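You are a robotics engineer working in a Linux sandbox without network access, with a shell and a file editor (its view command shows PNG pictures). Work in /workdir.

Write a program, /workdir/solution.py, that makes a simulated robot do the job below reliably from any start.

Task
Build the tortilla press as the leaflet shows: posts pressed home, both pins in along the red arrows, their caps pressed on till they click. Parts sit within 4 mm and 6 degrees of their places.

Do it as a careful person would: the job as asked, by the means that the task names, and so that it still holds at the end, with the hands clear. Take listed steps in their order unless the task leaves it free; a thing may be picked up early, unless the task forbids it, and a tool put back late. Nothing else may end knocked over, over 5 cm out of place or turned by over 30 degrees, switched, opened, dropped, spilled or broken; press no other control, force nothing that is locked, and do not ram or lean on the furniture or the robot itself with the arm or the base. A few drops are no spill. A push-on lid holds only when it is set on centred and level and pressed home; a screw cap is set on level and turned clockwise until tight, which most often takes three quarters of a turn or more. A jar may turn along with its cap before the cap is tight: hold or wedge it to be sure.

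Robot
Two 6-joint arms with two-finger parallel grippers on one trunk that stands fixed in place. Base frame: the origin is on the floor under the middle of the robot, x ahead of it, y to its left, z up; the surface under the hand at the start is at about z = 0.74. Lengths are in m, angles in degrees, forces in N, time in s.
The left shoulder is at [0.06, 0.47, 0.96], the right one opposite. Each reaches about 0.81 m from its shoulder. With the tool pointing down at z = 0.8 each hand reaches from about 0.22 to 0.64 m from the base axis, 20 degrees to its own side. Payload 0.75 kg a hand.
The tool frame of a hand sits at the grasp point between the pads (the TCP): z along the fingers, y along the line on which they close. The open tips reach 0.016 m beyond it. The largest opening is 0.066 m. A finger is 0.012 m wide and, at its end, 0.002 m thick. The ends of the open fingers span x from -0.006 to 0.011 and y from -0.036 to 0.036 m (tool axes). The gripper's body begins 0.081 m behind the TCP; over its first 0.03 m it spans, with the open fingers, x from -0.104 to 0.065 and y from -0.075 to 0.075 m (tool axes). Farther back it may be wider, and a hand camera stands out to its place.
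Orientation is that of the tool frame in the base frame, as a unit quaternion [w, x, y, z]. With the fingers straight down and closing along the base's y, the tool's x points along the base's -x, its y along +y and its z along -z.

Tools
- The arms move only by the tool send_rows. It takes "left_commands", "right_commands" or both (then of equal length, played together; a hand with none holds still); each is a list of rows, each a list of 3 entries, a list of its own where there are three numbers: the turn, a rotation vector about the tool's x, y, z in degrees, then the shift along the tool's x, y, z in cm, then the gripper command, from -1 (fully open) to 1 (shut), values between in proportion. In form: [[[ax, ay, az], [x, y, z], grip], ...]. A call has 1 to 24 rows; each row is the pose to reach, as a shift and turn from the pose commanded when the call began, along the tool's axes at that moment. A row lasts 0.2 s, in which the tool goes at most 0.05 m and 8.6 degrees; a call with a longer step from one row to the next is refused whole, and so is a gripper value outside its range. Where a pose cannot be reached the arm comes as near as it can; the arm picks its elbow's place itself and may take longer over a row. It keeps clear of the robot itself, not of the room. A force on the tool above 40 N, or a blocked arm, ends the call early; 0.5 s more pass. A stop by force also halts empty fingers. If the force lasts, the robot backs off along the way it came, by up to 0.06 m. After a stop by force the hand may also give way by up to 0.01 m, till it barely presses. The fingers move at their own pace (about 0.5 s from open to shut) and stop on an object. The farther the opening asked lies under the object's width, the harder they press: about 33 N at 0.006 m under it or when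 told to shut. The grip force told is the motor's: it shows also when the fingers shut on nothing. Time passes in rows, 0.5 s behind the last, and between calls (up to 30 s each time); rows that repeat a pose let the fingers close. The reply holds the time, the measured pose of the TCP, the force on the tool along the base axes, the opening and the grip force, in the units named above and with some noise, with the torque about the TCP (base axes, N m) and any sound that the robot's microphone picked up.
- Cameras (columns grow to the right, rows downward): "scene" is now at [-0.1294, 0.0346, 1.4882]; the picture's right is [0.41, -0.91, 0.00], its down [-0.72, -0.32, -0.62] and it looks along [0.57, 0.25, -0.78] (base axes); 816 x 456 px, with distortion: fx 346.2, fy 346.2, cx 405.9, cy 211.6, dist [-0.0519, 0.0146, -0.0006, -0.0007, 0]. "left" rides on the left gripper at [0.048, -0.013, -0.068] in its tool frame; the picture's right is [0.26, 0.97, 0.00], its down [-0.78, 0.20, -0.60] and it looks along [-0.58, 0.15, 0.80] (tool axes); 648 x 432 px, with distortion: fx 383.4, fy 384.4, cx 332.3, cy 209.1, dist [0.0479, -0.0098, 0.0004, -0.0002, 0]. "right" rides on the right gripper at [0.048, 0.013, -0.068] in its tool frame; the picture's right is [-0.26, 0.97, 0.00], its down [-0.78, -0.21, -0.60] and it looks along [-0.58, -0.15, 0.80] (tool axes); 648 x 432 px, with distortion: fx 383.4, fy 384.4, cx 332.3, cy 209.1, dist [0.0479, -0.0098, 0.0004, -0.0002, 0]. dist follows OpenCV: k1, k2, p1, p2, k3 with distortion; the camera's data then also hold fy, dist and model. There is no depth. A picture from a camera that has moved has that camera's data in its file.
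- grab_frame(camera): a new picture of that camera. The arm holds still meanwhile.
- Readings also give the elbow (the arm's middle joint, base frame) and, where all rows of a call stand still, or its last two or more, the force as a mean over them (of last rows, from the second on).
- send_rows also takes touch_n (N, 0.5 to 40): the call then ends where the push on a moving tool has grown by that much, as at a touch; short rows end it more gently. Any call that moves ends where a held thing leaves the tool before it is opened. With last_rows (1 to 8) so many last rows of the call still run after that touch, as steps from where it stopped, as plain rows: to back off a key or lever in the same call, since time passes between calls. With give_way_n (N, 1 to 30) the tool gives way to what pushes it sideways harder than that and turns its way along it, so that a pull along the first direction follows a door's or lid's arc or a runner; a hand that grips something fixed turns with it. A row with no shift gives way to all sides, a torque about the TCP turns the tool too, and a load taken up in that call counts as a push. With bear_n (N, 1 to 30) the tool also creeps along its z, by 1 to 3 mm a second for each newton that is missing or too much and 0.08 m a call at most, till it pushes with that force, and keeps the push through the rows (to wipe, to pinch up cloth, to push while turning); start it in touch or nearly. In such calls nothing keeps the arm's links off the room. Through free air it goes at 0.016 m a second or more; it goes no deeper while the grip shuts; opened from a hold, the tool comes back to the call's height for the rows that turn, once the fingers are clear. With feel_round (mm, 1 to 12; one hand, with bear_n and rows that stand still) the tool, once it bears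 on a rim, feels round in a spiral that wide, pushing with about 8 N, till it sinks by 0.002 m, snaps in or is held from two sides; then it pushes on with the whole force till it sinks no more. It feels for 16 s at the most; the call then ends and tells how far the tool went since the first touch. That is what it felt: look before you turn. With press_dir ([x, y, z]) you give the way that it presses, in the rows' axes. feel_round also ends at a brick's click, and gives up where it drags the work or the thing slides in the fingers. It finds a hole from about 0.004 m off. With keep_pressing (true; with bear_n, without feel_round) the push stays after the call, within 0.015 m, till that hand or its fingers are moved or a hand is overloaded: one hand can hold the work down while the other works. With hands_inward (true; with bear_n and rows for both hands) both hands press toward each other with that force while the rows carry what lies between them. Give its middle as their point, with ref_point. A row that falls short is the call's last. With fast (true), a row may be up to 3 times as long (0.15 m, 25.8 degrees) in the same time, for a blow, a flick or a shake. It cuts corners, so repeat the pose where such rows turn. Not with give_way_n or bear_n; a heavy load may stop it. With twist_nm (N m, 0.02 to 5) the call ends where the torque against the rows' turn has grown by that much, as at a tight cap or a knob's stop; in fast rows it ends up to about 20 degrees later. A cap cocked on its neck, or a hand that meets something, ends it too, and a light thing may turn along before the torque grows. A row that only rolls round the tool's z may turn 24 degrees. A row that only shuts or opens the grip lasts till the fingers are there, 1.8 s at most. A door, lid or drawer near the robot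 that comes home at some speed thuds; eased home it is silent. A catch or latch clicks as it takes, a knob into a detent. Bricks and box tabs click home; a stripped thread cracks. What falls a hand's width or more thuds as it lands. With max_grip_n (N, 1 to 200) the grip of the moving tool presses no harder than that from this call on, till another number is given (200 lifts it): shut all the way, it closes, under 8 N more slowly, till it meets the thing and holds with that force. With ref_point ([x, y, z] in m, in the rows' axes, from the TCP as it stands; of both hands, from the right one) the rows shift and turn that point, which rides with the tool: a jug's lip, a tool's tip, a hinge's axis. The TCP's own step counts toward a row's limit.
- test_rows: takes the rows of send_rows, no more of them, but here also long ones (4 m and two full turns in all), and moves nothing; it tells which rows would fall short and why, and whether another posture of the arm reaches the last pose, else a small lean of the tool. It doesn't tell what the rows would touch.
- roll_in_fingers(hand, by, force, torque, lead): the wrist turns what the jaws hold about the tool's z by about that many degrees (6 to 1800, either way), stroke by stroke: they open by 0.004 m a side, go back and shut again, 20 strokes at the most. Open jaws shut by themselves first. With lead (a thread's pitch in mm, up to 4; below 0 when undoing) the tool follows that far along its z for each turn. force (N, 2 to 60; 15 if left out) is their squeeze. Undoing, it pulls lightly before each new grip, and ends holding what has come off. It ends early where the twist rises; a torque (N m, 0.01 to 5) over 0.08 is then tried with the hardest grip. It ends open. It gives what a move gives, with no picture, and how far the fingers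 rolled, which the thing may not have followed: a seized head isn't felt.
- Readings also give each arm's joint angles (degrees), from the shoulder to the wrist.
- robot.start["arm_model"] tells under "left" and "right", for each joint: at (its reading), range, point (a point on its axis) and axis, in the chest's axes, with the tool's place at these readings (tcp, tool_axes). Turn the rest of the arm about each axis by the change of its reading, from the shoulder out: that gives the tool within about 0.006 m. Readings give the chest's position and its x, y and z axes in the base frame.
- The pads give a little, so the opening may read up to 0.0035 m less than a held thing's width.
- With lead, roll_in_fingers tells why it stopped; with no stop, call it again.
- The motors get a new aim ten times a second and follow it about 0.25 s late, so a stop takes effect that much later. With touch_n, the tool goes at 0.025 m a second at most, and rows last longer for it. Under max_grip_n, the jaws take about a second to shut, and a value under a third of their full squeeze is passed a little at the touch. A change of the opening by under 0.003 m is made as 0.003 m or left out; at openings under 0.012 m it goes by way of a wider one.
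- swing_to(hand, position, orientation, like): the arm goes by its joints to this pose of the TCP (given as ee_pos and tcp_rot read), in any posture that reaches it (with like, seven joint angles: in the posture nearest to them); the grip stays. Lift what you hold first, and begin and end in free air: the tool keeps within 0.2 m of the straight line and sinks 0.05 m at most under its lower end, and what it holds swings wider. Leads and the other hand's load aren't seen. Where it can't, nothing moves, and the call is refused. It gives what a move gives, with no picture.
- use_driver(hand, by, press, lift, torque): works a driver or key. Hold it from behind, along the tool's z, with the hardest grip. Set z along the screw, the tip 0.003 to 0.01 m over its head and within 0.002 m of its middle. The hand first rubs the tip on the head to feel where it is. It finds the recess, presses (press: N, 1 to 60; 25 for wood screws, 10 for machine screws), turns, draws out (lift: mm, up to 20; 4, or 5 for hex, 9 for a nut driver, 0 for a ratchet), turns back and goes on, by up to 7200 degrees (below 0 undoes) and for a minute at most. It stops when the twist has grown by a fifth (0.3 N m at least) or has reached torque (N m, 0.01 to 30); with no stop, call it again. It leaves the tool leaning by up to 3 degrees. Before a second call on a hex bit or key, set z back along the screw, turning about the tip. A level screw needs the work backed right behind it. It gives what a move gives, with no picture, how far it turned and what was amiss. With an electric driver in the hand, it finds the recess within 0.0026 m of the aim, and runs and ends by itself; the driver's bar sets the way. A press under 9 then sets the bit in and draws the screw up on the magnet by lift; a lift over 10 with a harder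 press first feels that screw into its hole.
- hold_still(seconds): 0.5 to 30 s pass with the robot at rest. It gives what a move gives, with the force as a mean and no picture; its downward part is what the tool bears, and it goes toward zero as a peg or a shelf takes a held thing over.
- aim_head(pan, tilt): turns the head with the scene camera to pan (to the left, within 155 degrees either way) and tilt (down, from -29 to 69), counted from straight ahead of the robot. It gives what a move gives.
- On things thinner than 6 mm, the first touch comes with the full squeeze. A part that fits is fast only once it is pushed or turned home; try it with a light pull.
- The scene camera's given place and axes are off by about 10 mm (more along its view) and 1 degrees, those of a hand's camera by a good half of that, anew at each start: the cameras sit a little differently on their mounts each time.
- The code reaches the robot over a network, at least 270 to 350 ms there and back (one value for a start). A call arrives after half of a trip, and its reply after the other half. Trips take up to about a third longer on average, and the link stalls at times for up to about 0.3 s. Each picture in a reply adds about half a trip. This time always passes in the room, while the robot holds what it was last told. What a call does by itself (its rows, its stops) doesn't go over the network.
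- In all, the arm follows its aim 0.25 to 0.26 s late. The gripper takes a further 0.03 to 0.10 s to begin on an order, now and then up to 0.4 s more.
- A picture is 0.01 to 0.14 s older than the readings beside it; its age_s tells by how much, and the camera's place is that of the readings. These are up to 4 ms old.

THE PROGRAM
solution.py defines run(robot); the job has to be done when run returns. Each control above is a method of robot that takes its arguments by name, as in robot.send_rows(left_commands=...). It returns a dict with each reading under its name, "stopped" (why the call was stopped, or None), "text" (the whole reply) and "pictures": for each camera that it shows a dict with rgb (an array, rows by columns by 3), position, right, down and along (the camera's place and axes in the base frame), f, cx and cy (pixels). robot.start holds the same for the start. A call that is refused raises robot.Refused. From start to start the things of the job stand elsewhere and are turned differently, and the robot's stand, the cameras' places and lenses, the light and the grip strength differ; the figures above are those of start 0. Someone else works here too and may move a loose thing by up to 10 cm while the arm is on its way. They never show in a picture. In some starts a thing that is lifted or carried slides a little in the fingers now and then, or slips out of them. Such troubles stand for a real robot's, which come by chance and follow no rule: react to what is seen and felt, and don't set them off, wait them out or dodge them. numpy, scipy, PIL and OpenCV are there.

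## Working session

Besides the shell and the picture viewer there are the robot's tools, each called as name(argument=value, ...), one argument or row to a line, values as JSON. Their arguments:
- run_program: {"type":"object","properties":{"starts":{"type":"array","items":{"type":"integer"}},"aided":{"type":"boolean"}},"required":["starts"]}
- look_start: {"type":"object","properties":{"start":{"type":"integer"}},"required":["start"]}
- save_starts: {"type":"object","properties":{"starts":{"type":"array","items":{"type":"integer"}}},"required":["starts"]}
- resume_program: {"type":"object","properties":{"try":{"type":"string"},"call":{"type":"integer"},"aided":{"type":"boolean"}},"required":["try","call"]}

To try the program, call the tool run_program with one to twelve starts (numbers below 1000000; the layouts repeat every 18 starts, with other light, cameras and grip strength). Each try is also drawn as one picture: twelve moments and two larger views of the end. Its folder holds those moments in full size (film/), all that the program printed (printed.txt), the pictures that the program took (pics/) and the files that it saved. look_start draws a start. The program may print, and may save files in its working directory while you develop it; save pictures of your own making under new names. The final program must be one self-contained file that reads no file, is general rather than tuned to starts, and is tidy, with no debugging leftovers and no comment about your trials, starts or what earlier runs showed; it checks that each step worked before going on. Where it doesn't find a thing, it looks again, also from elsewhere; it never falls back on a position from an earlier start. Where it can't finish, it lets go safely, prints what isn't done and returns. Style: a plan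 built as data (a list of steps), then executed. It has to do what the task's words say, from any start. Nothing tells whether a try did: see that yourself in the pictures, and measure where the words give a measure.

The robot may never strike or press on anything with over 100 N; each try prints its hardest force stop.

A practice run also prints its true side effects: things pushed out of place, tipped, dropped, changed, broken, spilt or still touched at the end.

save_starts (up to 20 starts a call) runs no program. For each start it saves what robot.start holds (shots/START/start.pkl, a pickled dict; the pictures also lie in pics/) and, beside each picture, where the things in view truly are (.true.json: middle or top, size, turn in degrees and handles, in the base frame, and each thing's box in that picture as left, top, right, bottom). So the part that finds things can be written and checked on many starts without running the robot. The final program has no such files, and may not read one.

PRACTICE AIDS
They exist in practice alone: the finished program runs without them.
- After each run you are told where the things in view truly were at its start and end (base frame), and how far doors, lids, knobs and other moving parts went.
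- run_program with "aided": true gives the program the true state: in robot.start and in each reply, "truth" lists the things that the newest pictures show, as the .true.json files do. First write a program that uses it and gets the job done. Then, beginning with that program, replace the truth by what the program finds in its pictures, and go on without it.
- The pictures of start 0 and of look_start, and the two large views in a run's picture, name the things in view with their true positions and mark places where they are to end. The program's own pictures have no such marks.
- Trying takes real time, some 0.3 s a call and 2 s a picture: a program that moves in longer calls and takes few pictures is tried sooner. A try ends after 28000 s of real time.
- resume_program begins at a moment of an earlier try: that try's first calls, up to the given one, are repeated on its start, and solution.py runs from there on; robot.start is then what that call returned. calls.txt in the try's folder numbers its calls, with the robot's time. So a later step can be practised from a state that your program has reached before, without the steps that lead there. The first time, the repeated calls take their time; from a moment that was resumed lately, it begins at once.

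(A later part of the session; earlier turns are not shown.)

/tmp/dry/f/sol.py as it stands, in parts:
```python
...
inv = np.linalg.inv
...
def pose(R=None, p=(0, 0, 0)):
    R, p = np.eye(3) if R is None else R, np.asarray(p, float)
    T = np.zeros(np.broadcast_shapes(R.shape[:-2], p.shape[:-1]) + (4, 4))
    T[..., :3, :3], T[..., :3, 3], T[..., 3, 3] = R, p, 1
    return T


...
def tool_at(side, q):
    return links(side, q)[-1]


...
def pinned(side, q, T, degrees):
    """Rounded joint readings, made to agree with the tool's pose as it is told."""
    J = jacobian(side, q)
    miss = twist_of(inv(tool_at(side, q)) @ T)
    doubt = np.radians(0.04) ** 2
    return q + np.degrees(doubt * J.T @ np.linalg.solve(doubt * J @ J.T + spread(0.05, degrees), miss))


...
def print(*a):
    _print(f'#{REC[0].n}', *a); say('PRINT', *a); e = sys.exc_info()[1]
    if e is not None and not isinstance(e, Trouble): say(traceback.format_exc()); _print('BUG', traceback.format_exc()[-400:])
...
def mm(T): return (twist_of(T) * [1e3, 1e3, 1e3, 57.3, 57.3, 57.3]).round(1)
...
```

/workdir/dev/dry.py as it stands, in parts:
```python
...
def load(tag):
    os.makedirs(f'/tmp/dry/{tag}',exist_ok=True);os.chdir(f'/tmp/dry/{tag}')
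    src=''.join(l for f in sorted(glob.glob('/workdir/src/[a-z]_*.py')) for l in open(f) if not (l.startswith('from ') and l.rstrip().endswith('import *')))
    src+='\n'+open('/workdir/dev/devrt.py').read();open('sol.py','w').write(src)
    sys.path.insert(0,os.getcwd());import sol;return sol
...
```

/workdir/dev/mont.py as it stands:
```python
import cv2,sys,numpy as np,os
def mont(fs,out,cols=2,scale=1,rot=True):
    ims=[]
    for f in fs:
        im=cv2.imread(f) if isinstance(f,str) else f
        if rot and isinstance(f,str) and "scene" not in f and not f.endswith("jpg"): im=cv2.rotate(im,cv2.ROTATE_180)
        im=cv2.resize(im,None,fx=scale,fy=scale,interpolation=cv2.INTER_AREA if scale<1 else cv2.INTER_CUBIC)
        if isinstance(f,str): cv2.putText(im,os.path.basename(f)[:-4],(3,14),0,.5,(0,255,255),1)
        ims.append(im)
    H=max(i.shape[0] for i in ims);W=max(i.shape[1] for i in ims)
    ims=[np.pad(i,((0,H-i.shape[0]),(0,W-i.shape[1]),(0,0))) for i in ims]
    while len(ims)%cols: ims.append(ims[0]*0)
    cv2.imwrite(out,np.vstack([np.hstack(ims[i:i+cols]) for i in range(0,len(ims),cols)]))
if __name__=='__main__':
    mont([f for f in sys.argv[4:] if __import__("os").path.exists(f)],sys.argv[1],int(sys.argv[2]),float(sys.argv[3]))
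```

```bash
cd /workdir && dev/lg 025_start101 520 620 'picks|route|unseen|scene|True seen|> confirm|take_view' | head -60; dev/lg 025_start119 86 150 'picks|route|unseen|scene|True seen|> confirm|take_view' | head -40;  dev/lg 025_start126 166 225 'picks|route|unseen|scene|True seen|> confirm|take_view' | head -40
```

```text
#521 < inspect out 82.2 aside 1.9 deg 1.0 [-0.5 1.7 82.2 0.2 -1. -0.] 
#524 > enter left lever lever[0. -112. 76.] (right left)
#524 > line_up left lever lever[0. -112. 76.] 0.0315 (right left) [0. 0. 0.]
#526 < inspect out 37.8 aside 2.3 deg 0.5 [1.2 2.1 37.8 0.1 -0.3 0.4] cpu 1.3
#530 < settle 0.57 
#532 < inspect out 32.9 aside 0.6 deg 0.2 [0. 0.6 32.9 0.1 0.2 0.] cpu 1.3
#534 < settle 0.58 
#535 < advance (0.019 0.5) met 1.0 out 22.9 aside 1.8 deg 0.5 [1.8 0.5 22.9 0.2 -0.4 0.2] left p [432.9 11.7 860.4] F [4.4, -6.3, 1.0] op 0.0352 
#537 right plate: False seen 75 sh 0.42 su 1 [-0.2 -0.1 0.1 -0. -0.1 -0.1] err [3. -1.4 0.]
#537 < inspect out 28.3 aside 2.0 deg 2.6 [1.9 0.4 28.3 -2.6 -0.5 0.3] cpu 1.4
#539 > line_up left lever lever[0. -112. 76.] 0.0315 (right left) [0. 0. 0.]
#541 < inspect out 33.7 aside 1.6 deg 2.4 [1. 0.9 33.7 -2.3 -0.7 0.3] 
#547 < settle 0.99 
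#549 < inspect out 30.3 aside 1.0 deg 0.5 [-0.8 0.5 30.3 0.2 -0.4 0.2] 
#554 < settle 0.78 
#555 < advance (0.019 0.5) met 0.5 out 20.6 aside 1.7 deg 0.7 [1.8 0.3 20.6 0.3 -0.6 0.1] left p [431.9 11.4 858.6] F [5.0, -7.4, 0.5] op 0.0355 
#557 < inspect out 27.5 aside 1.6 deg 3.3 [1.5 0.3 27.5 -3.2 -0.6 0.1] 
#558 > line_up left lever lever[0. -112. 76.] 0.0315 (right left) [0. 0. 0.]
#560 < inspect out 30.9 aside 1.4 deg 3.2 [0.9 0.5 30.9 -3.2 -0.6 0.2] 
#566 < settle 0.83 
#568 < inspect out 31.6 aside 1.0 deg 0.7 [-0.8 0.1 31.6 0.1 -0.7 0.1] 
#573 < settle 1.11 
#574 < advance (0.019 0.5) met 0.5 out 22.3 aside 2.7 deg 0.5 [2.6 0.7 22.3 0.1 -0.4 0.2] left p [431.6 10.4 860.1] F [2.0, -3.4, 0.5] op 0.0352 
#576 < inspect out 27.3 aside 3.2 deg 2.3 [2.9 1. 27.3 -2.2 -0.4 0.3] 
#578 > line_up left lever lever[0. -112. 76.] 0.0315 (right left) [-0. 0. 0.]
#580 < inspect out 32.6 aside 3.3 deg 2.4 [3. 1.1 32.6 -2.4 -0.4 0.2] 
#585 < settle 0.42 
#587 < inspect out 32.6 aside 0.4 deg 0.3 [-0.3 0.3 32.6 -0.1 0.3 0.1] cpu 1.1
#587 < settle 0.50 
#588 < advance (0.019 0.5) met 1.5 out 22.3 aside 1.4 deg 0.6 [1.2 0.9 22.3 0.1 -0.6 0.2] left p [430.8 11.8 859.7] F [4.4, -6.3, 1.5] op 0.0352 
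#590 < inspect out 27.9 aside 2.1 deg 2.7 [1.1 1.3 27.9 -2.6 -0.6 0.2] 
#591 > line_up left lever lever[0. -112. 76.] 0.0315 (right left) [0. 0. 0.]
#593 < inspect out 35.7 aside 2.9 deg 2.7 [2. 1.8 35.7 -2.5 -1.1 -0.1] cpu 1.1
#594 < settle 0.60 
#596 < inspect out 31.9 aside 0.8 deg 0.3 [-0.2 0.7 31.9 -0. 0. 0.3] cpu 1.1
#597 < settle 0.48 
#598 < advance (0.019 0.5) met -1.1 out 22.6 aside 1.8 deg 0.5 [1.8 0.4 22.6 0.2 -0.4 0.2] left p [429.4 10.7 860.1] F [0.6, -0.8, -1.1] op 0.0352 
#600 < inspect out 28.1 aside 1.0 deg 2.6 [0.8 0.2 28.1 -2.5 -0.3 -0.3] 
#602 > line_up left lever lever[0. -112. 76.] 0.0315 (right left) [0. -0. 0.]
#604 < inspect out 33.7 aside 1.3 deg 2.6 [0.9 0.5 33.7 -2.6 -0.3 -0.1] cpu 1.1
#605 < settle 0.55 
#607 < inspect out 30.2 aside 0.5 deg 0.1 [0.3 0.4 30.2 -0.1 0.1 -0.] cpu 1.1
#609 < settle 0.54 
#610 < advance (0.019 0.5) met -0.6 out 19.7 aside 0.8 deg 0.2 [-0.6 0.6 19.7 0.1 0.1 0.1] left p [428.7 12.3 856.7] F [2.6, -4.2, -0.6] op 0.0352 
#612 < inspect out 19.6 aside 1.2 deg 0.2 [-0.5 1.1 19.6 0. 0.2 0.1] 
#613 < advance (0.004 0) met 1.4 out 9.0 aside 0.7 deg 0.6 [-0. 0.7 9. 0.1 0. -0.6] left p [429. 10.7 846.1] F [0.8, -0.6, 1.4] op 0.0352 
#615 < inspect out 9.1 aside 1.5 deg 0.8 [-0.6 1.4 9.1 0.1 0. -0.8] 
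#618 < settle 0.87 
#619 < advance (-0.001 2.5) met 0.0 out -1.1 aside 0.9 deg 0.5 [-0.3 1. -1.1 0.3 0.3 -0.3] left p [429.2 11.3 836.4] F [1.7, -4.8, 5.9] op 0.0352 
#619 > finish (right left) 0.002
#619 > let_go left base
#620 < push [0. 0. 1.] left p [429.6 11.4 836.7] F [1.1, -1.7, -1.7] op 0.0352 
#620 > back_off left 0.0452
#86 < inspect out 75.3 aside 2.8 deg 1.1 [2.2 -1.4 75.3 0.5 -0.9 -0.4] 
#89 > enter left short post 1 short post[-29. 112. 34.] (right left)
#89 > line_up left short post 1 short post[-29. 112. 34.] 0.0235 (right left) [0. 0. 0.]
#91 < inspect out 29.4 aside 1.7 deg 1.6 [-0.8 -0.8 29.4 -0.3 1.6 -0.1] 
#95 < settle 0.33 
#97 < inspect out 24.3 aside 1.8 deg 0.3 [1.7 -0.2 24.3 0.2 -0.2 0.] 
#98 < settle 0.25 
#99 < advance (0.011 0.5) met 6.2 out 19.5 aside 2.5 deg 0.9 [1.9 1.1 19.5 0.2 -0.8 0.3] left p [514.8 60.9 829.4] F [0.4, 0.6, 6.2] op 0.035 
#101 < inspect out 20.2 aside 2.9 deg 0.2 [2.8 0.8 20.2 0.1 -0. 0.2] 
#103 > line_up left short post 1 short post[-29. 112. 34.] 0.0235 (right left) [0. 0. 0.]
#105 < inspect out 24.9 aside 4.4 deg 0.4 [4.3 -0.2 24.9 0. -0.3 0.3] 
#107 < settle 0.50 
#109 < inspect out 22.9 aside 1.9 deg 0.4 [1.8 -0.2 22.9 0.1 -0.3 -0.1] 
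#110 < settle 0.43 
#111 < advance (0.011 0.5) met 2.6 out 18.7 aside 2.2 deg 0.8 [1.5 1.2 18.7 0.3 -0.7 0.] left p [514.8 61.2 828.1] F [-4.5, 2.7, 2.6] op 0.035 
#113 < inspect out 19.2 aside 1.6 deg 1.4 [1.9 0.7 19.2 0.1 1.4 0.] 
#114 > line_up left short post 1 short post[-29. 112. 34.] 0.0235 (right left) [0.002 0. 0.]
#116 < inspect out 26.6 aside 3.5 deg 1.4 [3.4 1.8 26.6 0.2 1.4 0.] 
#118 < settle 0.43 
#120 < inspect out 24.1 aside 2.9 deg 0.5 [2.8 -0.5 24.1 0.3 -0.2 -0.4] 
#123 < settle 0.28 
#124 < advance (0.011 0.5) met 4.0 out 19.8 aside 4.1 deg 0.8 [3.8 0.6 19.8 0. -0.8 0.] left p [514.6 59.3 828.6] F [-2.2, 1.8, 4.0] op 0.035 
#126 < inspect out 20.4 aside 5.2 deg 0.5 [5. 0.3 20.4 0. -0.5 0.] 
#128 > line_up left short post 1 short post[-29. 112. 34.] 0.0235 (right left) [-0.002 0. 0.]
#130 < inspect out 26.0 aside 6.3 deg 0.6 [6.1 -0.3 26. -0.1 -0.5 0.1] 
#132 < settle 0.59 
#134 < inspect out 22.3 aside 0.6 deg 0.3 [-0.3 -0.5 22.3 -0.1 -0.2 -0.2] 
#136 < settle 0.49 
#137 < advance (0.011 0.5) met -0.0 out 10.3 aside 1.8 deg 0.3 [-1.7 -0.1 10.3 -0.3 0.1 -0.] left p [513. 63.9 818.9] F [-1.6, 0.9, -2.2] op 0.035 
#139 < inspect out 10.9 aside 0.7 deg 0.2 [-0.6 -0.3 10.9 -0.1 0.2 -0.1] 
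#140 < advance (0) met 3.7 out 0.8 aside 1.6 deg 0.1 [-1.6 0.2 0.8 -0.1 0. -0.] left p [513.4 63.5 809.4] F [1.3, 0.4, 3.7] op 0.035 
#141 < push [0. -0. 8.] left p [513.3 63.5 809.4] F [3.9, -1.7, 7.7] op 0.035 
#142 < push [0. -0. 14.] left p [513.1 63.6 809.3] F [1.1, 0.5, 14.4] op 0.035 
#143 TEXT heard: snap
#143 < push [0. -0. 20.] left p [513.4 63.8 808.4] F [5.1, -1.8, 19.4] op 0.035 
#144 < push [0. 0. 0.] left p [513.3 63.9 808.4] F [0.4, -1.1, -2.3] op 0.035 
#144 > finish (right left) 0.003
#144 > let_go left base
#145 < push [0. 0. 0.] left p [513.3 63.8 808.5] F [1.8, -1.5, -2.4] op 0.035 
#145 > back_off left 0.045
#166 > enter right short post 2 short post[-29. 112. 34.] (left right)
#166 > line_up right short post 2 short post[-29. 112. 34.] 0.0235 (left right) [0. 0. 0.]
#168 < inspect out 28.6 aside 1.1 deg 0.8 [-0.7 -0.5 28.6 0.1 0.8 0.3] 
#172 < settle 0.47 
#174 < inspect out 24.0 aside 0.7 deg 0.2 [-0.3 0.7 24. -0.1 0. 0.1] 
#175 < settle 0.35 
#176 < advance (0.011 0.5) met 5.2 out 19.0 aside 2.8 deg 1.0 [-2.4 0.4 19. 0.2 0.9 0.2] right p [276.8 -35. 831.7] F [-4.9, -7.5, 5.2] op 0.0353 
#178 < inspect out 18.8 aside 1.5 deg 1.2 [-1.3 1.1 18.8 0.2 -1.1 0.2] 
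#180 > line_up right short post 2 short post[-29. 112. 34.] 0.0235 (left right) [0. 0. 0.]
#182 < inspect out 22.1 aside 1.1 deg 2.0 [-1.2 1. 22. -0. -1.9 0.3] 
#187 < settle 1.65 
#188 < advance (0.011 0.5) met 6.5 out 20.1 aside 5.2 deg 1.3 [-4. 2.6 20.1 0.5 1.2 -0.1] right p [279.3 -34. 832.3] F [-1.1, -1.1, 6.5] op 0.0353 
#190 < inspect out 20.0 aside 5.1 deg 0.8 [-3.7 3.1 20. 0.5 0.6 -0.] 
#191 > line_up right short post 2 short post[-29. 112. 34.] 0.0235 (left right) [0.002 0. 0.]
#193 < inspect out 23.2 aside 5.2 deg 0.5 [-3.2 3.9 23.2 0.2 0.4 -0.1] 
#199 < settle 0.92 
#201 < inspect out 22.9 aside 2.5 deg 0.5 [-2.4 0.5 22.9 -0.1 0.2 0.4] 
#204 < settle 0.50 
#205 < advance (0.011 0.5) met 4.3 out 19.2 aside 3.2 deg 0.9 [-2.9 0.2 19.2 0.2 0.9 0.1] right p [277.3 -35.5 831.2] F [-2.3, -2.6, 4.3] op 0.0353 
#207 < inspect out 18.8 aside 1.0 deg 1.9 [-1.3 0.8 18.8 0. -1.9 0.1] 
#209 > line_up right short post 2 short post[-29. 112. 34.] 0.0235 (left right) [-0.002 0. 0.]
#211 < inspect out 24.7 aside 2.1 deg 2.3 [-1. 2.1 24.7 -0. -2.3 -0.] 
#213 < settle 0.42 
#215 right base: False seen 80 sh 0.54 su 0 [-0. 0. -0.1 0. 0. -0.] err [3. -0. -0.]
#215 < inspect out 22.5 aside 1.5 deg 0.1 [1.3 0.6 22.5 0. -0.1 -0.1] 
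#216 < settle 0.55 
#217 < advance (0.011 0.5) met -2.5 out 11.7 aside 1.3 deg 0.3 [1.1 -0.9 11.7 0.2 0.2 0.2] right p [276.6 -39.5 823.2] F [0.9, 3.1, -2.5] op 0.0353 
#219 < inspect out 11.1 aside 0.9 deg 0.6 [1. -0.6 11.1 0.2 0.5 0.1] 
#220 < advance (0) met 2.1 out 1.6 aside 0.4 deg 0.3 [0.2 -0.4 1.6 0.1 0.2 0.2] right p [277.5 -38.3 813.1] F [0.2, -5.8, 2.1] op 0.0353 
#221 < push [-0. 0. 8.] right p [277.4 -38.3 812.9] F [-0.1, -0.2, 5.7] op 0.0351 
#222 TEXT heard: snap
#222 < push [-0. 0. 14.] right p [276.7 -38.5 812.] F [1.5, 1.3, 11.8] op 0.0351 
#223 < push [0. 0. 0.] right p [276.7 -38.6 812.] F [0.6, -0.4, -0.9] op 0.0351 
#223 > finish (left right) 0.003
#223 > let_go right base
#224 < push [0. 0. 0.] right p [276.8 -38.6 812.] F [-1.4, 2.2, -2.7] op 0.0351 
#224 > back_off right 0.0451
```

```bash
cd /workdir && cat > /tmp/mt.py <<'E'
import sys;sys.path.insert(0,'/workdir/dev');from dry import *
S=load('f');np.set_printoptions(suppress=True,linewidth=200,precision=2)
def told(p):
    R=np.array([p['right'],p['down'],p['along']]).T;u,_,v=np.linalg.svd(R);return S.pose(u@v,p['position'])
def T_of(r,side): return S.pose(S.Rotation.from_quat(np.roll(r[side+'_tcp_rot'],-1)).as_matrix(),r[side+'_ee_pos'])
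run,side,a,b=sys.argv[1],sys.argv[2],int(sys.argv[3]),int(sys.argv[4])
L=pickle.load(open(f'/workdir/runs/{run}/log.pkl','rb'));last=L[0][2]
q=S.pinned(side,np.delete(last[side+'_joint angles'],2),T_of(last,side),.06)
mount=np.linalg.inv(S.tool_at(side,q))@told(last['pictures'][side]);print('mount',S.mm(mount))
for i,(n,k,r) in enumerate(L[:b]):
    if isinstance(r,str): continue
    if side+'_ee_pos' in r: last=r;ln=(i,n,[x for x in k if 'commands' in x])
    if i>=a and n=='grab_frame' and k['camera']==side:
        q=S.pinned(side,np.delete(last[side+'_joint angles'],2),T_of(last,side),.06)
        tool=told(r['pictures'][side])@np.linalg.inv(mount)
        q2=S.pinned(side,q,tool,.03)
        print(i,ln,'pic-reply',S.mm(np.linalg.inv(T_of(last,side))@tool),'pinned',S.mm(np.linalg.inv(S.tool_at(side,q))@S.tool_at(side,q2)),'dq',q2-q)
E
python3 /tmp/mt.py 025_start119 left 86 150; python3 /tmp/mt.py 025_start95 left 200 250
```

```text
mount [ 47.2 -12.9 -69.2 -31.1 -24.   72.4]
86 (85, 'send_rows', ['left_commands']) pic-reply [ 1.2 -0.   0.6 -0.   0.   0.1] pinned [1.1 0.1 0.5 0.  0.1 0.1] dq [ 0.08  0.12 -0.2   0.05 -0.05  0.01]
91 (89, 'swing_to', []) pic-reply [ 1.6  0.3  0.4 -0.1  0.   0. ] pinned [1.4 0.4 0.4 0.  0.1 0.1] dq [ 0.11  0.07 -0.18  0.07 -0.05  0.04]
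97 (95, 'send_rows', ['left_commands']) pic-reply [ 1.4  0.2  0.6 -0.1  0.1  0. ] pinned [1.3 0.3 0.5 0.  0.1 0. ] dq [ 0.1   0.09 -0.19  0.07 -0.04  0.06]
101 (99, 'send_rows', ['left_commands']) pic-reply [ 1.5  0.1  0.7 -0.1  0.1  0.1] pinned [1.3 0.2 0.6 0.  0.1 0. ] dq [ 0.1   0.1  -0.2   0.08 -0.07  0.04]
105 (103, 'swing_to', []) pic-reply [ 1.7  0.6  0.5 -0.1  0.1  0. ] pinned [ 1.6  0.7  0.4 -0.   0.1  0. ] dq [ 0.13  0.06 -0.18  0.08 -0.02  0.05]
109 (107, 'send_rows', ['left_commands']) pic-reply [ 1.2  0.4  0.5 -0.1  0.   0. ] pinned [ 1.1  0.5  0.4 -0.   0.1  0. ] dq [ 0.1   0.06 -0.14  0.06 -0.01  0.06]
113 (111, 'send_rows', ['left_commands']) pic-reply [ 1.4  0.2  0.6 -0.1  0.1  0.1] pinned [1.3 0.3 0.5 0.  0.1 0.1] dq [ 0.1   0.09 -0.2   0.05 -0.03  0.03]
116 (114, 'send_rows', ['left_commands']) pic-reply [ 1.3  0.5  0.8 -0.   0.   0.1] pinned [1.3 0.5 0.7 0.  0.1 0.1] dq [ 0.13  0.08 -0.15  0.02 -0.08  0.01]
120 (118, 'send_rows', ['left_commands']) pic-reply [ 1.3  0.5  0.7 -0.1  0.   0. ] pinned [ 1.2  0.6  0.6 -0.   0.1  0. ] dq [ 0.12  0.08 -0.16  0.07 -0.02  0.06]
126 (124, 'send_rows', ['left_commands']) pic-reply [ 1.4  0.3  0.7 -0.2  0.   0.1] pinned [1.3 0.4 0.6 0.  0.1 0.1] dq [ 0.11  0.09 -0.18  0.05 -0.05  0.04]
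130 (128, 'swing_to', []) pic-reply [ 1.6  0.4  0.5 -0.1  0.1  0. ] pinned [1.5 0.4 0.4 0.  0.1 0. ] dq [ 0.12  0.06 -0.18  0.07 -0.04  0.05]
134 (132, 'send_rows', ['left_commands']) pic-reply [ 1.4  0.5  0.7 -0.2  0.1  0. ] pinned [ 1.3  0.6  0.6 -0.   0.1  0. ] dq [ 0.12  0.08 -0.17  0.08 -0.01  0.05]
139 (137, 'send_rows', ['left_commands']) pic-reply [ 1.8  0.2  0.5 -0.1  0.   0. ] pinned [1.7 0.3 0.4 0.  0.1 0.1] dq [ 0.12  0.07 -0.23  0.05 -0.02  0.06]
mount [ 47.2 -12.4 -69.1 -31.3 -24.1  72.4]
200 (199, 'send_rows', ['left_commands']) pic-reply [ 1.  -0.8  0.5  0.1  0.   0.1] pinned [ 1.  -0.7  0.4  0.1  0.1  0.1] dq [ 0.08  0.06 -0.18  0.04 -0.11 -0.  ]
205 (203, 'swing_to', []) pic-reply [ 1.6 -1.   0.5  0.   0.1 -0.1] pinned [ 1.5 -1.   0.4  0.1  0.1  0. ] dq [ 0.07  0.07 -0.25  0.11 -0.04  0.05]
209 (207, 'send_rows', ['left_commands']) pic-reply [ 1.1 -0.8  0.1  0.1  0.2  0. ] pinned [ 1.1 -0.7  0.   0.1  0.1  0. ] dq [ 0.03  0.   -0.15  0.07 -0.04  0.04]
215 (213, 'send_rows', ['left_commands']) pic-reply [ 1.3 -0.8  0.3  0.1  0.1  0.1] pinned [ 1.3 -0.8  0.2  0.1  0.1  0.1] dq [ 0.06  0.02 -0.2   0.06 -0.04  0.03]
219 (217, 'swing_to', []) pic-reply [ 1.7 -0.8  0.5  0.1  0.2  0. ] pinned [ 1.6 -0.7  0.4  0.1  0.2  0. ] dq [ 0.09  0.04 -0.24  0.1  -0.04  0.05]
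227 (225, 'send_rows', ['left_commands']) pic-reply [ 1.4 -0.9  0.4  0.1  0.1  0.1] pinned [ 1.4 -0.9  0.3  0.1  0.1  0.1] dq [ 0.07  0.03 -0.22  0.06 -0.06  0.03]
233 (231, 'send_rows', ['left_commands']) pic-reply [ 1.6 -0.8  0.3  0.   0.1  0.1] pinned [ 1.5 -0.7  0.2  0.1  0.1  0.1] dq [ 0.06 -0.01 -0.2   0.06 -0.01  0.03]
236 (234, 'send_rows', ['left_commands']) pic-reply [ 1.7 -0.7  0.4  0.1  0.2  0. ] pinned [ 1.6 -0.7  0.3  0.1  0.1  0.1] dq [ 0.09 -0.   -0.21  0.09 -0.05  0.06]
244 (242, 'send_rows', ['left_commands']) pic-reply [ 1.4 -0.9  0.6  0.1  0.1  0. ] pinned [ 1.4 -0.9  0.4  0.1  0.1  0.1] dq [ 0.08  0.03 -0.23  0.09 -0.07  0.04]
248 (246, 'send_rows', ['left_commands']) pic-reply [ 1.2 -0.9  0.7  0.1  0.2  0. ] pinned [ 1.2 -0.9  0.6  0.1  0.1  0. ] dq [ 0.08  0.06 -0.23  0.1  -0.06  0.04]
```

```bash
cd /workdir && cat > /tmp/mt2.py <<'E'
import sys;sys.path.insert(0,'/workdir/dev');from dry import *
S=load('f');np.set_printoptions(suppress=True,linewidth=200,precision=2)
def told(p):
    R=np.array([p['right'],p['down'],p['along']]).T;u,_,v=np.linalg.svd(R);return S.pose(u@v,p['position'])
def T_of(r,side): return S.pose(S.Rotation.from_quat(np.roll(r[side+'_tcp_rot'],-1)).as_matrix(),r[side+'_ee_pos'])
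def v(T): return np.r_[T[:3,3]*1e3,np.degrees(S.Rotation.from_matrix(T[:3,:3]).as_rotvec())]
for run in sorted(glob.glob('/workdir/runs/025_*')+glob.glob('/workdir/runs/020_*')):
  L=pickle.load(open(f'{run}/log.pkl','rb'))
  for side in S.SIDES:
    last=L[0][2];m0=v(np.linalg.inv(T_of(last,side))@told(last['pictures'][side]));M={'swing':[],'rows':[],'other':[]};ln='other'
    for i,(n,k,r) in enumerate(L):
        if isinstance(r,str): continue
        if side+'_ee_pos' in r: last=r;ln='swing' if k.get('hand')==side else 'rows' if side+'_commands' in k else 'other'
        if n=='grab_frame' and k['camera']==side: M[ln].append(v(np.linalg.inv(T_of(last,side))@told(r['pictures'][side])))
    print(run[-11:],side[:1],'start',m0[:3],'|',*[f'{k} {np.median(m,0)[:3]} sd {np.std(m,0)[:3]}' for k,m in M.items() if len(m)>3],np.median(M['rows'],0)[3:],m0[3:]-np.median(M['rows'],0)[3:])
E
python3 /tmp/mt2.py
```

```text
020_start77 l start [ 47.29 -12.34 -68.92] | swing [ 47.53 -12.74 -68.48] sd [0.65 0.62 0.33] rows [ 47.38 -12.5  -68.84] sd [0.57 0.44 0.29] other [ 47.39 -12.51 -68.78] sd [0.49 0.54 0.33] [-31.2  -23.96  72.44] [-0.04  0.04  0.04]
020_start77 r start [ 47.34  12.72 -67.45] | swing [ 47.49  12.61 -67.28] sd [0.47 0.66 0.34] rows [ 47.65  12.69 -67.63] sd [0.29 0.52 0.4 ] other [ 47.34  12.54 -67.57] sd [0.36 0.39 0.26] [-25.67 -33.34 100.81] [-0.06 -0.04  0.03]
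020_start79 l start [ 47.29 -12.51 -68.65] | swing [ 47.58 -12.94 -68.41] sd [0.47 0.65 0.32] rows [ 47.26 -12.42 -68.83] sd [0.51 0.35 0.43] other [ 47.42 -12.62 -68.82] sd [0.5  0.47 0.27] [-31.11 -23.94  72.4 ] [-0.07  0.04  0.02]
020_start79 r start [ 47.12  12.82 -67.58] | swing [ 47.52  12.94 -67.34] sd [0.54 0.67 0.35] rows [ 47.43  12.51 -67.45] sd [0.35 0.39 0.22] other [ 47.49  12.71 -67.36] sd [0.29 0.36 0.16] [-25.65 -33.32 100.81] [0.03 0.07 0.  ]
020_start81 l start [ 47.27 -12.26 -69.08] | swing [ 47.41 -12.9  -68.3 ] sd [0.67 0.66 0.31] rows [ 47.42 -12.71 -68.67] sd [0.43 0.39 0.46] other [ 47.45 -12.65 -68.51] sd [0.5  0.52 0.33] [-31.12 -23.96  72.5 ] [-0.1  -0.09 -0.02]
020_start81 r start [ 46.96  12.52 -67.88] | swing [ 47.43  12.63 -67.43] sd [0.49 0.68 0.25] rows [ 47.57  12.27 -67.68] sd [0.22 0.39 0.2 ] other [ 47.61  12.34 -67.83] sd [0.16 0.43 0.15] [-25.67 -33.42 100.78] [-0.12  0.08  0.14]
020_start82 l start [ 47.26 -13.04 -68.92] | swing [ 47.48 -13.07 -68.02] sd [0.63 0.81 0.44] rows [ 46.98 -12.59 -68.48] sd [0.54 0.46 0.38] other [ 47.26 -13.09 -68.18] sd [0.65 0.52 0.28] [-31.17 -23.96  72.46] [-0.09  0.12 -0.05]
020_start82 r start [ 47.45  11.96 -67.35] | swing [ 47.47  12.3  -67.69] sd [0.46 0.53 0.41] rows [ 47.68  12.39 -67.83] sd [0.41 0.3  0.32] other [ 47.4   12.55 -68.08] sd [0.34 0.3  0.19] [-25.71 -33.39 100.83] [ 0.02  0.06 -0.02]
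020_start83 l start [ 48.03 -12.34 -69.02] | swing [ 47.64 -12.62 -68.66] sd [0.7  0.73 0.36] rows [ 47.58 -12.31 -68.9 ] sd [0.69 0.52 0.52] other [ 47.74 -12.61 -68.91] sd [0.68 0.58 0.32] [-31.12 -24.04  72.49] [-0.05 -0.03  0.04]
020_start83 r start [ 47.74  13.23 -67.37] | swing [ 47.39  12.65 -67.05] sd [0.54 0.5  0.35] rows [ 47.34  12.6  -67.36] sd [0.3  0.38 0.28] other [ 47.41  12.57 -67.25] sd [0.23 0.27 0.18] [-25.62 -33.38 100.81] [ 0.01  0.   -0.01]
020_start88 l start [ 46.89 -12.64 -69.12] | swing [ 47.37 -13.35 -68.1 ] sd [0.86 0.83 0.58] rows [ 47.62 -12.4  -68.9 ] sd [0.76 0.58 0.52] other [ 47.2  -12.65 -68.6 ] sd [0.76 0.72 0.47] [-31.15 -23.98  72.42] [0.08 0.13 0.03]
020_start88 r start [ 47.48  11.89 -67.48] | swing [ 47.52  12.53 -67.6 ] sd [0.77 0.52 0.53] rows [ 47.7   12.47 -67.94] sd [0.53 0.28 0.36] other [ 47.37  12.53 -68.19] sd [0.38 0.38 0.25] [-25.69 -33.37 100.8 ] [-0.09 -0.01  0.01]
020_start89 l start [ 47.19 -12.23 -68.7 ] | swing [ 47.49 -12.93 -68.21] sd [0.44 0.81 0.34] rows [ 47.09 -12.53 -68.62] sd [0.56 0.43 0.3 ] other [ 47.5  -12.6  -68.56] sd [0.53 0.55 0.31] [-31.14 -24.03  72.46] [-0.04  0.01 -0.1 ]
020_start89 r start [ 46.92  12.73 -67.7 ] | swing [ 47.41  12.8  -67.4 ] sd [0.51 0.6  0.39] rows [ 47.61  12.36 -67.71] sd [0.32 0.44 0.2 ] other [ 47.57  12.57 -67.78] sd [0.31 0.39 0.19] [-25.69 -33.35 100.75] [-0.03 -0.12  0.03]
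020_start90 l start [ 46.73 -12.9  -69.26] | swing [ 47.19 -13.46 -68.61] sd [0.65 1.04 0.42] rows [ 47.77 -12.52 -69.04] sd [0.82 0.47 0.59] other [ 47.1  -13.25 -68.72] sd [0.74 0.64 0.43] [-31.16 -24.03  72.49] [0.06 0.11 0.05]
020_start90 r start [ 47.31  12.19 -67.79] | swing [ 47.28  12.46 -67.46] sd [0.64 0.65 0.39] rows [ 47.61  12.5  -67.9 ] sd [0.49 0.43 0.36] other [ 47.76  12.67 -68.02] sd [0.36 0.45 0.25] [-25.66 -33.42 100.86] [ 0.03 -0.04  0.02]
020_start92 l start [ 47.53 -12.36 -69.07] | swing [ 47.74 -13.01 -68.51] sd [0.59 0.65 0.28] rows [ 47.23 -12.59 -68.92] sd [0.41 0.37 0.37] other [ 47.41 -12.87 -68.83] sd [0.63 0.54 0.29] [-31.11 -24.    72.49] [-0.09  0.08  0.1 ]
020_start92 r start [ 47.02  13.29 -67.71] | swing [ 47.55  13.06 -67.37] sd [0.53 0.51 0.37] rows [ 47.53  12.64 -67.46] sd [0.27 0.47 0.25] other [ 47.54  12.67 -67.33] sd [0.23 0.28 0.15] [-25.68 -33.41 100.84] [ 0.08 -0.    0.07]
020_start93 l start [ 47.8  -12.46 -69.07] | swing [ 47.53 -12.85 -68.53] sd [0.49 0.61 0.49] rows [ 47.46 -12.9  -68.91] sd [0.63 0.56 0.36] other [ 47.49 -12.97 -69.08] sd [0.47 0.43 0.33] [-31.21 -23.99  72.42] [ 0.23  0.01 -0.06]
020_start93 r start [ 47.78  13.19 -67.51] | swing [ 47.52  12.61 -67.24] sd [0.66 0.69 0.47] rows [ 47.53  12.66 -67.43] sd [0.4  0.33 0.36] other [ 47.4   12.76 -67.3 ] sd [0.31 0.29 0.18] [-25.66 -33.37 100.81] [ 0.1  -0.12 -0.09]
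020_start96 l start [ 47.25 -12.41 -68.95] | swing [ 47.66 -13.31 -68.4 ] sd [0.58 0.7  0.42] rows [ 46.93 -12.32 -68.89] sd [0.56 0.46 0.33] other [ 47.03 -12.59 -68.71] sd [0.7  0.64 0.4 ] [-31.12 -24.11  72.54] [-0.06 -0.02  0.06]
020_start96 r start [ 46.6   12.76 -67.13] | swing [ 47.83  12.67 -67.31] sd [0.71 0.54 0.35] rows [ 47.55  12.17 -67.56] sd [0.29 0.56 0.18] other [ 47.81  12.76 -67.65] sd [0.46 0.46 0.23] [-25.62 -33.46 100.82] [-0.06 -0.14  0.07]
020_start98 l start [ 47.42 -13.11 -68.66] | swing [ 47.59 -13.02 -68.08] sd [0.66 0.35 0.33] rows [ 47.13 -12.8  -68.51] sd [0.45 0.28 0.41] other [ 47.4  -13.04 -68.2 ] sd [0.6  0.37 0.25] [-31.17 -23.99  72.32] [0.11 0.05 0.01]
020_start98 r start [ 47.93  12.13 -67.86] | swing [ 47.47  12.66 -67.65] sd [0.54 0.37 0.29] rows [ 47.62  12.72 -67.92] sd [0.35 0.34 0.22] other [ 47.68  12.63 -67.97] sd [0.41 0.25 0.16] [-25.67 -33.28 100.72] [-0.01 -0.12 -0.08]
25_start101 l start [ 47.79 -13.2  -69.15] | swing [ 47.68 -12.88 -68.07] sd [1.   1.06 0.61] rows [ 47.35 -12.96 -68.86] sd [0.82 0.43 0.64] other [ 47.31 -12.45 -68.22] sd [1.02 0.62 0.64] [-31.13 -24.01  72.47] [-0.03 -0.   -0.02]
25_start101 r start [ 47.83  12.26 -67.51] | swing [ 47.56  12.62 -67.76] sd [0.66 0.46 0.4 ] rows [ 47.36  12.76 -67.73] sd [0.54 0.45 0.27] other [ 47.93  12.55 -68.03] sd [0.51 0.41 0.18] [-25.65 -33.37 100.82] [ 0.03  0.04 -0.01]
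25_start108 l start [ 47.09 -12.31 -68.54] | swing [ 47.41 -13.08 -68.35] sd [0.63 0.64 0.41] rows [ 47.72 -12.53 -68.66] sd [0.4  0.42 0.29] other [ 47.35 -12.71 -68.45] sd [0.48 0.39 0.29] [-31.16 -23.97  72.46] [0.06 0.14 0.07]
25_start108 r start [ 47.17  12.8  -67.5 ] | swing [ 47.51  12.47 -67.46] sd [0.48 0.56 0.33] rows [ 47.53  12.42 -67.66] sd [0.26 0.37 0.23] other [ 47.45  12.37 -67.64] sd [0.24 0.38 0.14] [-25.67 -33.37 100.84] [-0.01 -0.12 -0.11]
25_start111 l start [ 47.65 -12.85 -69.03] | swing [ 47.95 -13.09 -68.65] sd [0.67 0.61 0.52] rows [ 48.02 -12.34 -68.85] sd [0.74 0.47 0.45] other [ 47.76 -13.21 -68.77] sd [0.78 0.59 0.43] [-31.15 -24.02  72.47] [-0.15 -0.04  0.01]
25_start111 r start [ 48.11  12.53 -67.27] | swing [ 47.55  12.64 -67.47] sd [0.61 0.5  0.26] rows [ 47.61  12.96 -67.71] sd [0.37 0.57 0.19] other [ 47.7   12.75 -67.89] sd [0.43 0.49 0.24] [-25.68 -33.36 100.79] [-0.02 -0.09  0.02]
25_start119 l start [ 47.09 -12.9  -69.25] | swing [ 48.21 -12.89 -68.04] sd [0.93 0.87 0.55] rows [ 47.15 -12.79 -68.53] sd [1.02 0.45 0.59] other [ 47.43 -12.61 -68.46] sd [1.07 0.48 0.52] [-31.13 -23.99  72.44] [ 0.05 -0.   -0.04]
25_start119 r start [ 47.67  11.96 -67.61] | swing [ 47.34  12.4  -67.64] sd [0.6  0.46 0.55] rows [ 47.85  12.66 -67.98] sd [0.52 0.32 0.29] other [ 47.8   12.5  -68.16] sd [0.5  0.28 0.25] [-25.69 -33.39 100.82] [ 0.15 -0.05 -0.03]
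25_start126 l start [ 47.19 -12.1  -69.24] | swing [ 47.92 -12.48 -68.5 ] sd [0.56 0.62 0.32] rows [ 47.69 -12.63 -68.92] sd [0.41 0.46 0.25] other [ 47.81 -12.23 -68.8 ] sd [0.45 0.55 0.27] [-31.16 -24.    72.42] [-0.04  0.12 -0.05]
25_start126 r start [ 47.31  12.79 -67.7 ] | swing [ 47.36  13.   -67.19] sd [0.69 0.38 0.32] rows [ 47.54  12.61 -67.41] sd [0.36 0.42 0.27] other [ 47.48  12.5  -67.39] sd [0.31 0.31 0.18] [-25.71 -33.35 100.75] [-0.08  0.   -0.02]
025_start95 l start [ 47.09 -12.34 -69.12] | swing [ 47.18 -13.09 -68.35] sd [0.76 0.75 0.4 ] rows [ 47.22 -12.64 -68.65] sd [0.89 0.46 0.39] other [ 47.19 -12.7  -68.63] sd [0.88 0.53 0.33] [-31.18 -24.03  72.47] [-0.08 -0.06 -0.04]
025_start95 r start [ 47.07  12.33 -67.44] | swing [ 47.82  12.41 -67.67] sd [0.55 0.65 0.4 ] rows [ 47.63  12.41 -67.83] sd [0.33 0.45 0.36] other [ 47.75  12.75 -67.89] sd [0.42 0.5  0.24] [-25.69 -33.39 100.74] [-0.11  0.04  0.05]
```

```bash
cd /workdir && cat > /tmp/mt3.py <<'E'
import sys;sys.path.insert(0,'/workdir/dev');from dry import *
S=load('f');np.set_printoptions(suppress=True,linewidth=200,precision=2)
def told(p):
    R=np.array([p['right'],p['down'],p['along']]).T;u,_,v=np.linalg.svd(R);return S.pose(u@v,p['position'])
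def T_of(r,side): return S.pose(S.Rotation.from_quat(np.roll(r[side+'_tcp_rot'],-1)).as_matrix(),r[side+'_ee_pos'])
for run in sorted(glob.glob('/workdir/runs/025_*')+glob.glob('/workdir/runs/020_*')[:4]):
  L=pickle.load(open(f'{run}/log.pkl','rb'))
  for side in S.SIDES:
    last=L[0][2];A=[];b=[];b2=[];fk=[];tt=[]
    for i,(n,k,r) in enumerate(L):
        if isinstance(r,str): continue
        if side+'_ee_pos' in r:
            last=r;fk.append(np.array(r[side+'_ee_pos'])-S.tool_at(side,np.delete(r[side+'_joint angles'],2))[:3,3])
        if n=='grab_frame' and k['camera']==side:
            C=told(r['pictures'][side]);T=T_of(last,side)
            A.append(np.c_[C[:3,:3],np.eye(3)]);b.append(C[:3,3]-T[:3,3]);b2.append(C[:3,3]-S.tool_at(side,np.delete(last[side+'_joint angles'],2))[:3,3])
    A=np.vstack(A);out=[]
    for y in (b,b2):
        y=np.concatenate(y)*1e3;x=np.linalg.lstsq(A,y,rcond=None)[0];out+=[x,'res',(y-A@x).reshape(-1,3).std(0)]
    print(run[-11:],side[:1],*out[:3],'| fk',out[3][3:],out[5],'| ee-fk',np.mean(fk,0)*1e3,np.std(fk,0)*1e3)
E
python3 /tmp/mt3.py
```

```text
020_start77 l [  0.02   1.11 -83.82   0.27   0.28   1.01] res [0.2  0.28 0.25] | fk [-0.05  0.5   1.25] [0.34 0.36 0.37] | ee-fk [-0.25  0.16  0.1 ] [0.26 0.25 0.38]
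020_start77 r [ -0.     0.95 -83.75   0.54   0.18  -0.25] res [0.26 0.25 0.37] | fk [ 0.28 -0.08 -0.  ] [0.34 0.36 0.47] | ee-fk [-0.23 -0.23  0.14] [0.28 0.27 0.38]
020_start88 l [  0.01   1.02 -83.75   0.35  -0.33   1.25] res [0.23 0.29 0.25] | fk [ 0.05 -0.11  1.44] [0.32 0.32 0.41] | ee-fk [-0.29  0.18  0.13] [0.25 0.25 0.38]
020_start88 r [  0.04   1.06 -83.88   0.11  -0.38  -0.43] res [0.25 0.35 0.43] | fk [-0.15 -0.63 -0.12] [0.33 0.4  0.53] | ee-fk [-0.22 -0.22  0.16] [0.27 0.27 0.4 ]
020_start93 l [ -0.07   1.07 -83.73  -0.38   0.06   1.26] res [0.23 0.33 0.31] | fk [-0.58  0.38  1.57] [0.33 0.42 0.48] | ee-fk [-0.23  0.21  0.1 ] [0.27 0.26 0.4 ]
020_start93 r [  0.04   1.03 -83.77  -0.2    0.54  -0.4 ] res [0.27 0.28 0.3 ] | fk [-0.44  0.26 -0.14] [0.36 0.35 0.38] | ee-fk [-0.28 -0.19  0.16] [0.28 0.27 0.4 ]
020_start98 l [ -0.05   0.92 -83.77   0.03  -0.24   0.92] res [0.27 0.28 0.24] | fk [-0.28 -0.05  1.15] [0.38 0.38 0.34] | ee-fk [-0.22  0.14  0.1 ] [0.29 0.24 0.39]
020_start98 r [  0.13   1.1  -83.88  -0.34  -0.12  -0.35] res [0.27 0.28 0.3 ] | fk [-0.61 -0.27 -0.15] [0.34 0.35 0.41] | ee-fk [-0.26 -0.17  0.18] [0.28 0.28 0.36]
25_start101 l [  0.01   1.05 -83.85  -0.07  -0.61   1.27] res [0.3  0.26 0.31] | fk [-0.28 -0.49  1.43] [0.38 0.34 0.44] | ee-fk [-0.24  0.2   0.17] [0.27 0.27 0.42]
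25_start101 r [ -0.04   1.02 -83.76  -0.42  -0.41  -0.36] res [0.26 0.24 0.22] | fk [-0.69 -0.69 -0.08] [0.35 0.35 0.35] | ee-fk [-0.23 -0.22  0.19] [0.26 0.28 0.37]
25_start108 l [ -0.03   0.96 -83.8    0.26   0.08   0.91] res [0.23 0.29 0.25] | fk [-0.01  0.27  1.21] [0.33 0.36 0.35] | ee-fk [-0.24  0.18  0.12] [0.26 0.24 0.41]
25_start108 r [ -0.05   0.98 -83.78   0.41   0.09  -0.23] res [0.18 0.3  0.3 ] | fk [ 0.16 -0.14  0.06] [0.3  0.37 0.46] | ee-fk [-0.26 -0.19  0.17] [0.27 0.28 0.39]
25_start111 l [ -0.02   1.09 -83.85  -0.26  -0.4    1.23] res [0.25 0.27 0.28] | fk [-0.46 -0.18  1.46] [0.36 0.35 0.42] | ee-fk [-0.24  0.18  0.17] [0.27 0.26 0.39]
25_start111 r [  0.06   1.07 -83.84  -0.48   0.01  -0.42] res [0.23 0.25 0.27] | fk [-0.81 -0.29 -0.16] [0.33 0.32 0.4 ] | ee-fk [-0.3  -0.16  0.13] [0.24 0.27 0.39]
25_start119 l [ -0.02   1.   -83.8    0.28  -0.45   1.29] res [0.3  0.27 0.34] | fk [ 0.03 -0.23  1.59] [0.41 0.37 0.45] | ee-fk [-0.26  0.18  0.15] [0.26 0.26 0.42]
25_start119 r [ -0.05   1.07 -83.81   0.03  -0.56  -0.39] res [0.22 0.27 0.35] | fk [-0.24 -0.83 -0.14] [0.34 0.37 0.45] | ee-fk [-0.24 -0.21  0.21] [0.27 0.27 0.38]
25_start126 l [ -0.04   1.01 -83.76   0.08   0.38   1.07] res [0.25 0.29 0.21] | fk [-0.19  0.66  1.35] [0.35 0.33 0.4 ] | ee-fk [-0.3   0.17  0.08] [0.25 0.27 0.38]
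25_start126 r [  0.11   1.06 -83.77   0.4    0.5   -0.3 ] res [0.21 0.26 0.28] | fk [ 0.15  0.34 -0.02] [0.31 0.32 0.45] | ee-fk [-0.24 -0.19  0.22] [0.27 0.29 0.38]
025_start95 l [  0.01   1.08 -83.83   0.51  -0.07   1.12] res [0.23 0.32 0.29] | fk [0.21 0.17 1.38] [0.31 0.33 0.38] | ee-fk [-0.25  0.19  0.12] [0.25 0.24 0.38]
025_start95 r [ -0.     0.99 -83.79   0.51  -0.28  -0.3 ] res [0.22 0.25 0.26] | fk [ 0.25 -0.49 -0.04] [0.35 0.32 0.43] | ee-fk [-0.25 -0.2   0.2 ] [0.28 0.25 0.39]
```

```bash
cd /workdir && P=runs/024_start119/pics; ls $P | grep png | tail -22 | tr '\n' ' '; python3 dev/mont.py /tmp/m.png 3 .8 $(ls $P/*.png | tail -17 | head -9)
```

```text
363_right.png 364_left.png 366_right.png 367_left.png 375_right.png 376_left.png 379_right.png 380_left.png 385_right.png 386_left.png 394_right.png 395_left.png 402_left.png 410_left.png 412_scene.png 415_left.png 417_scene.png 420_left.png 422_scene.png 425_left.png 427_scene.png 430_left.png 
```

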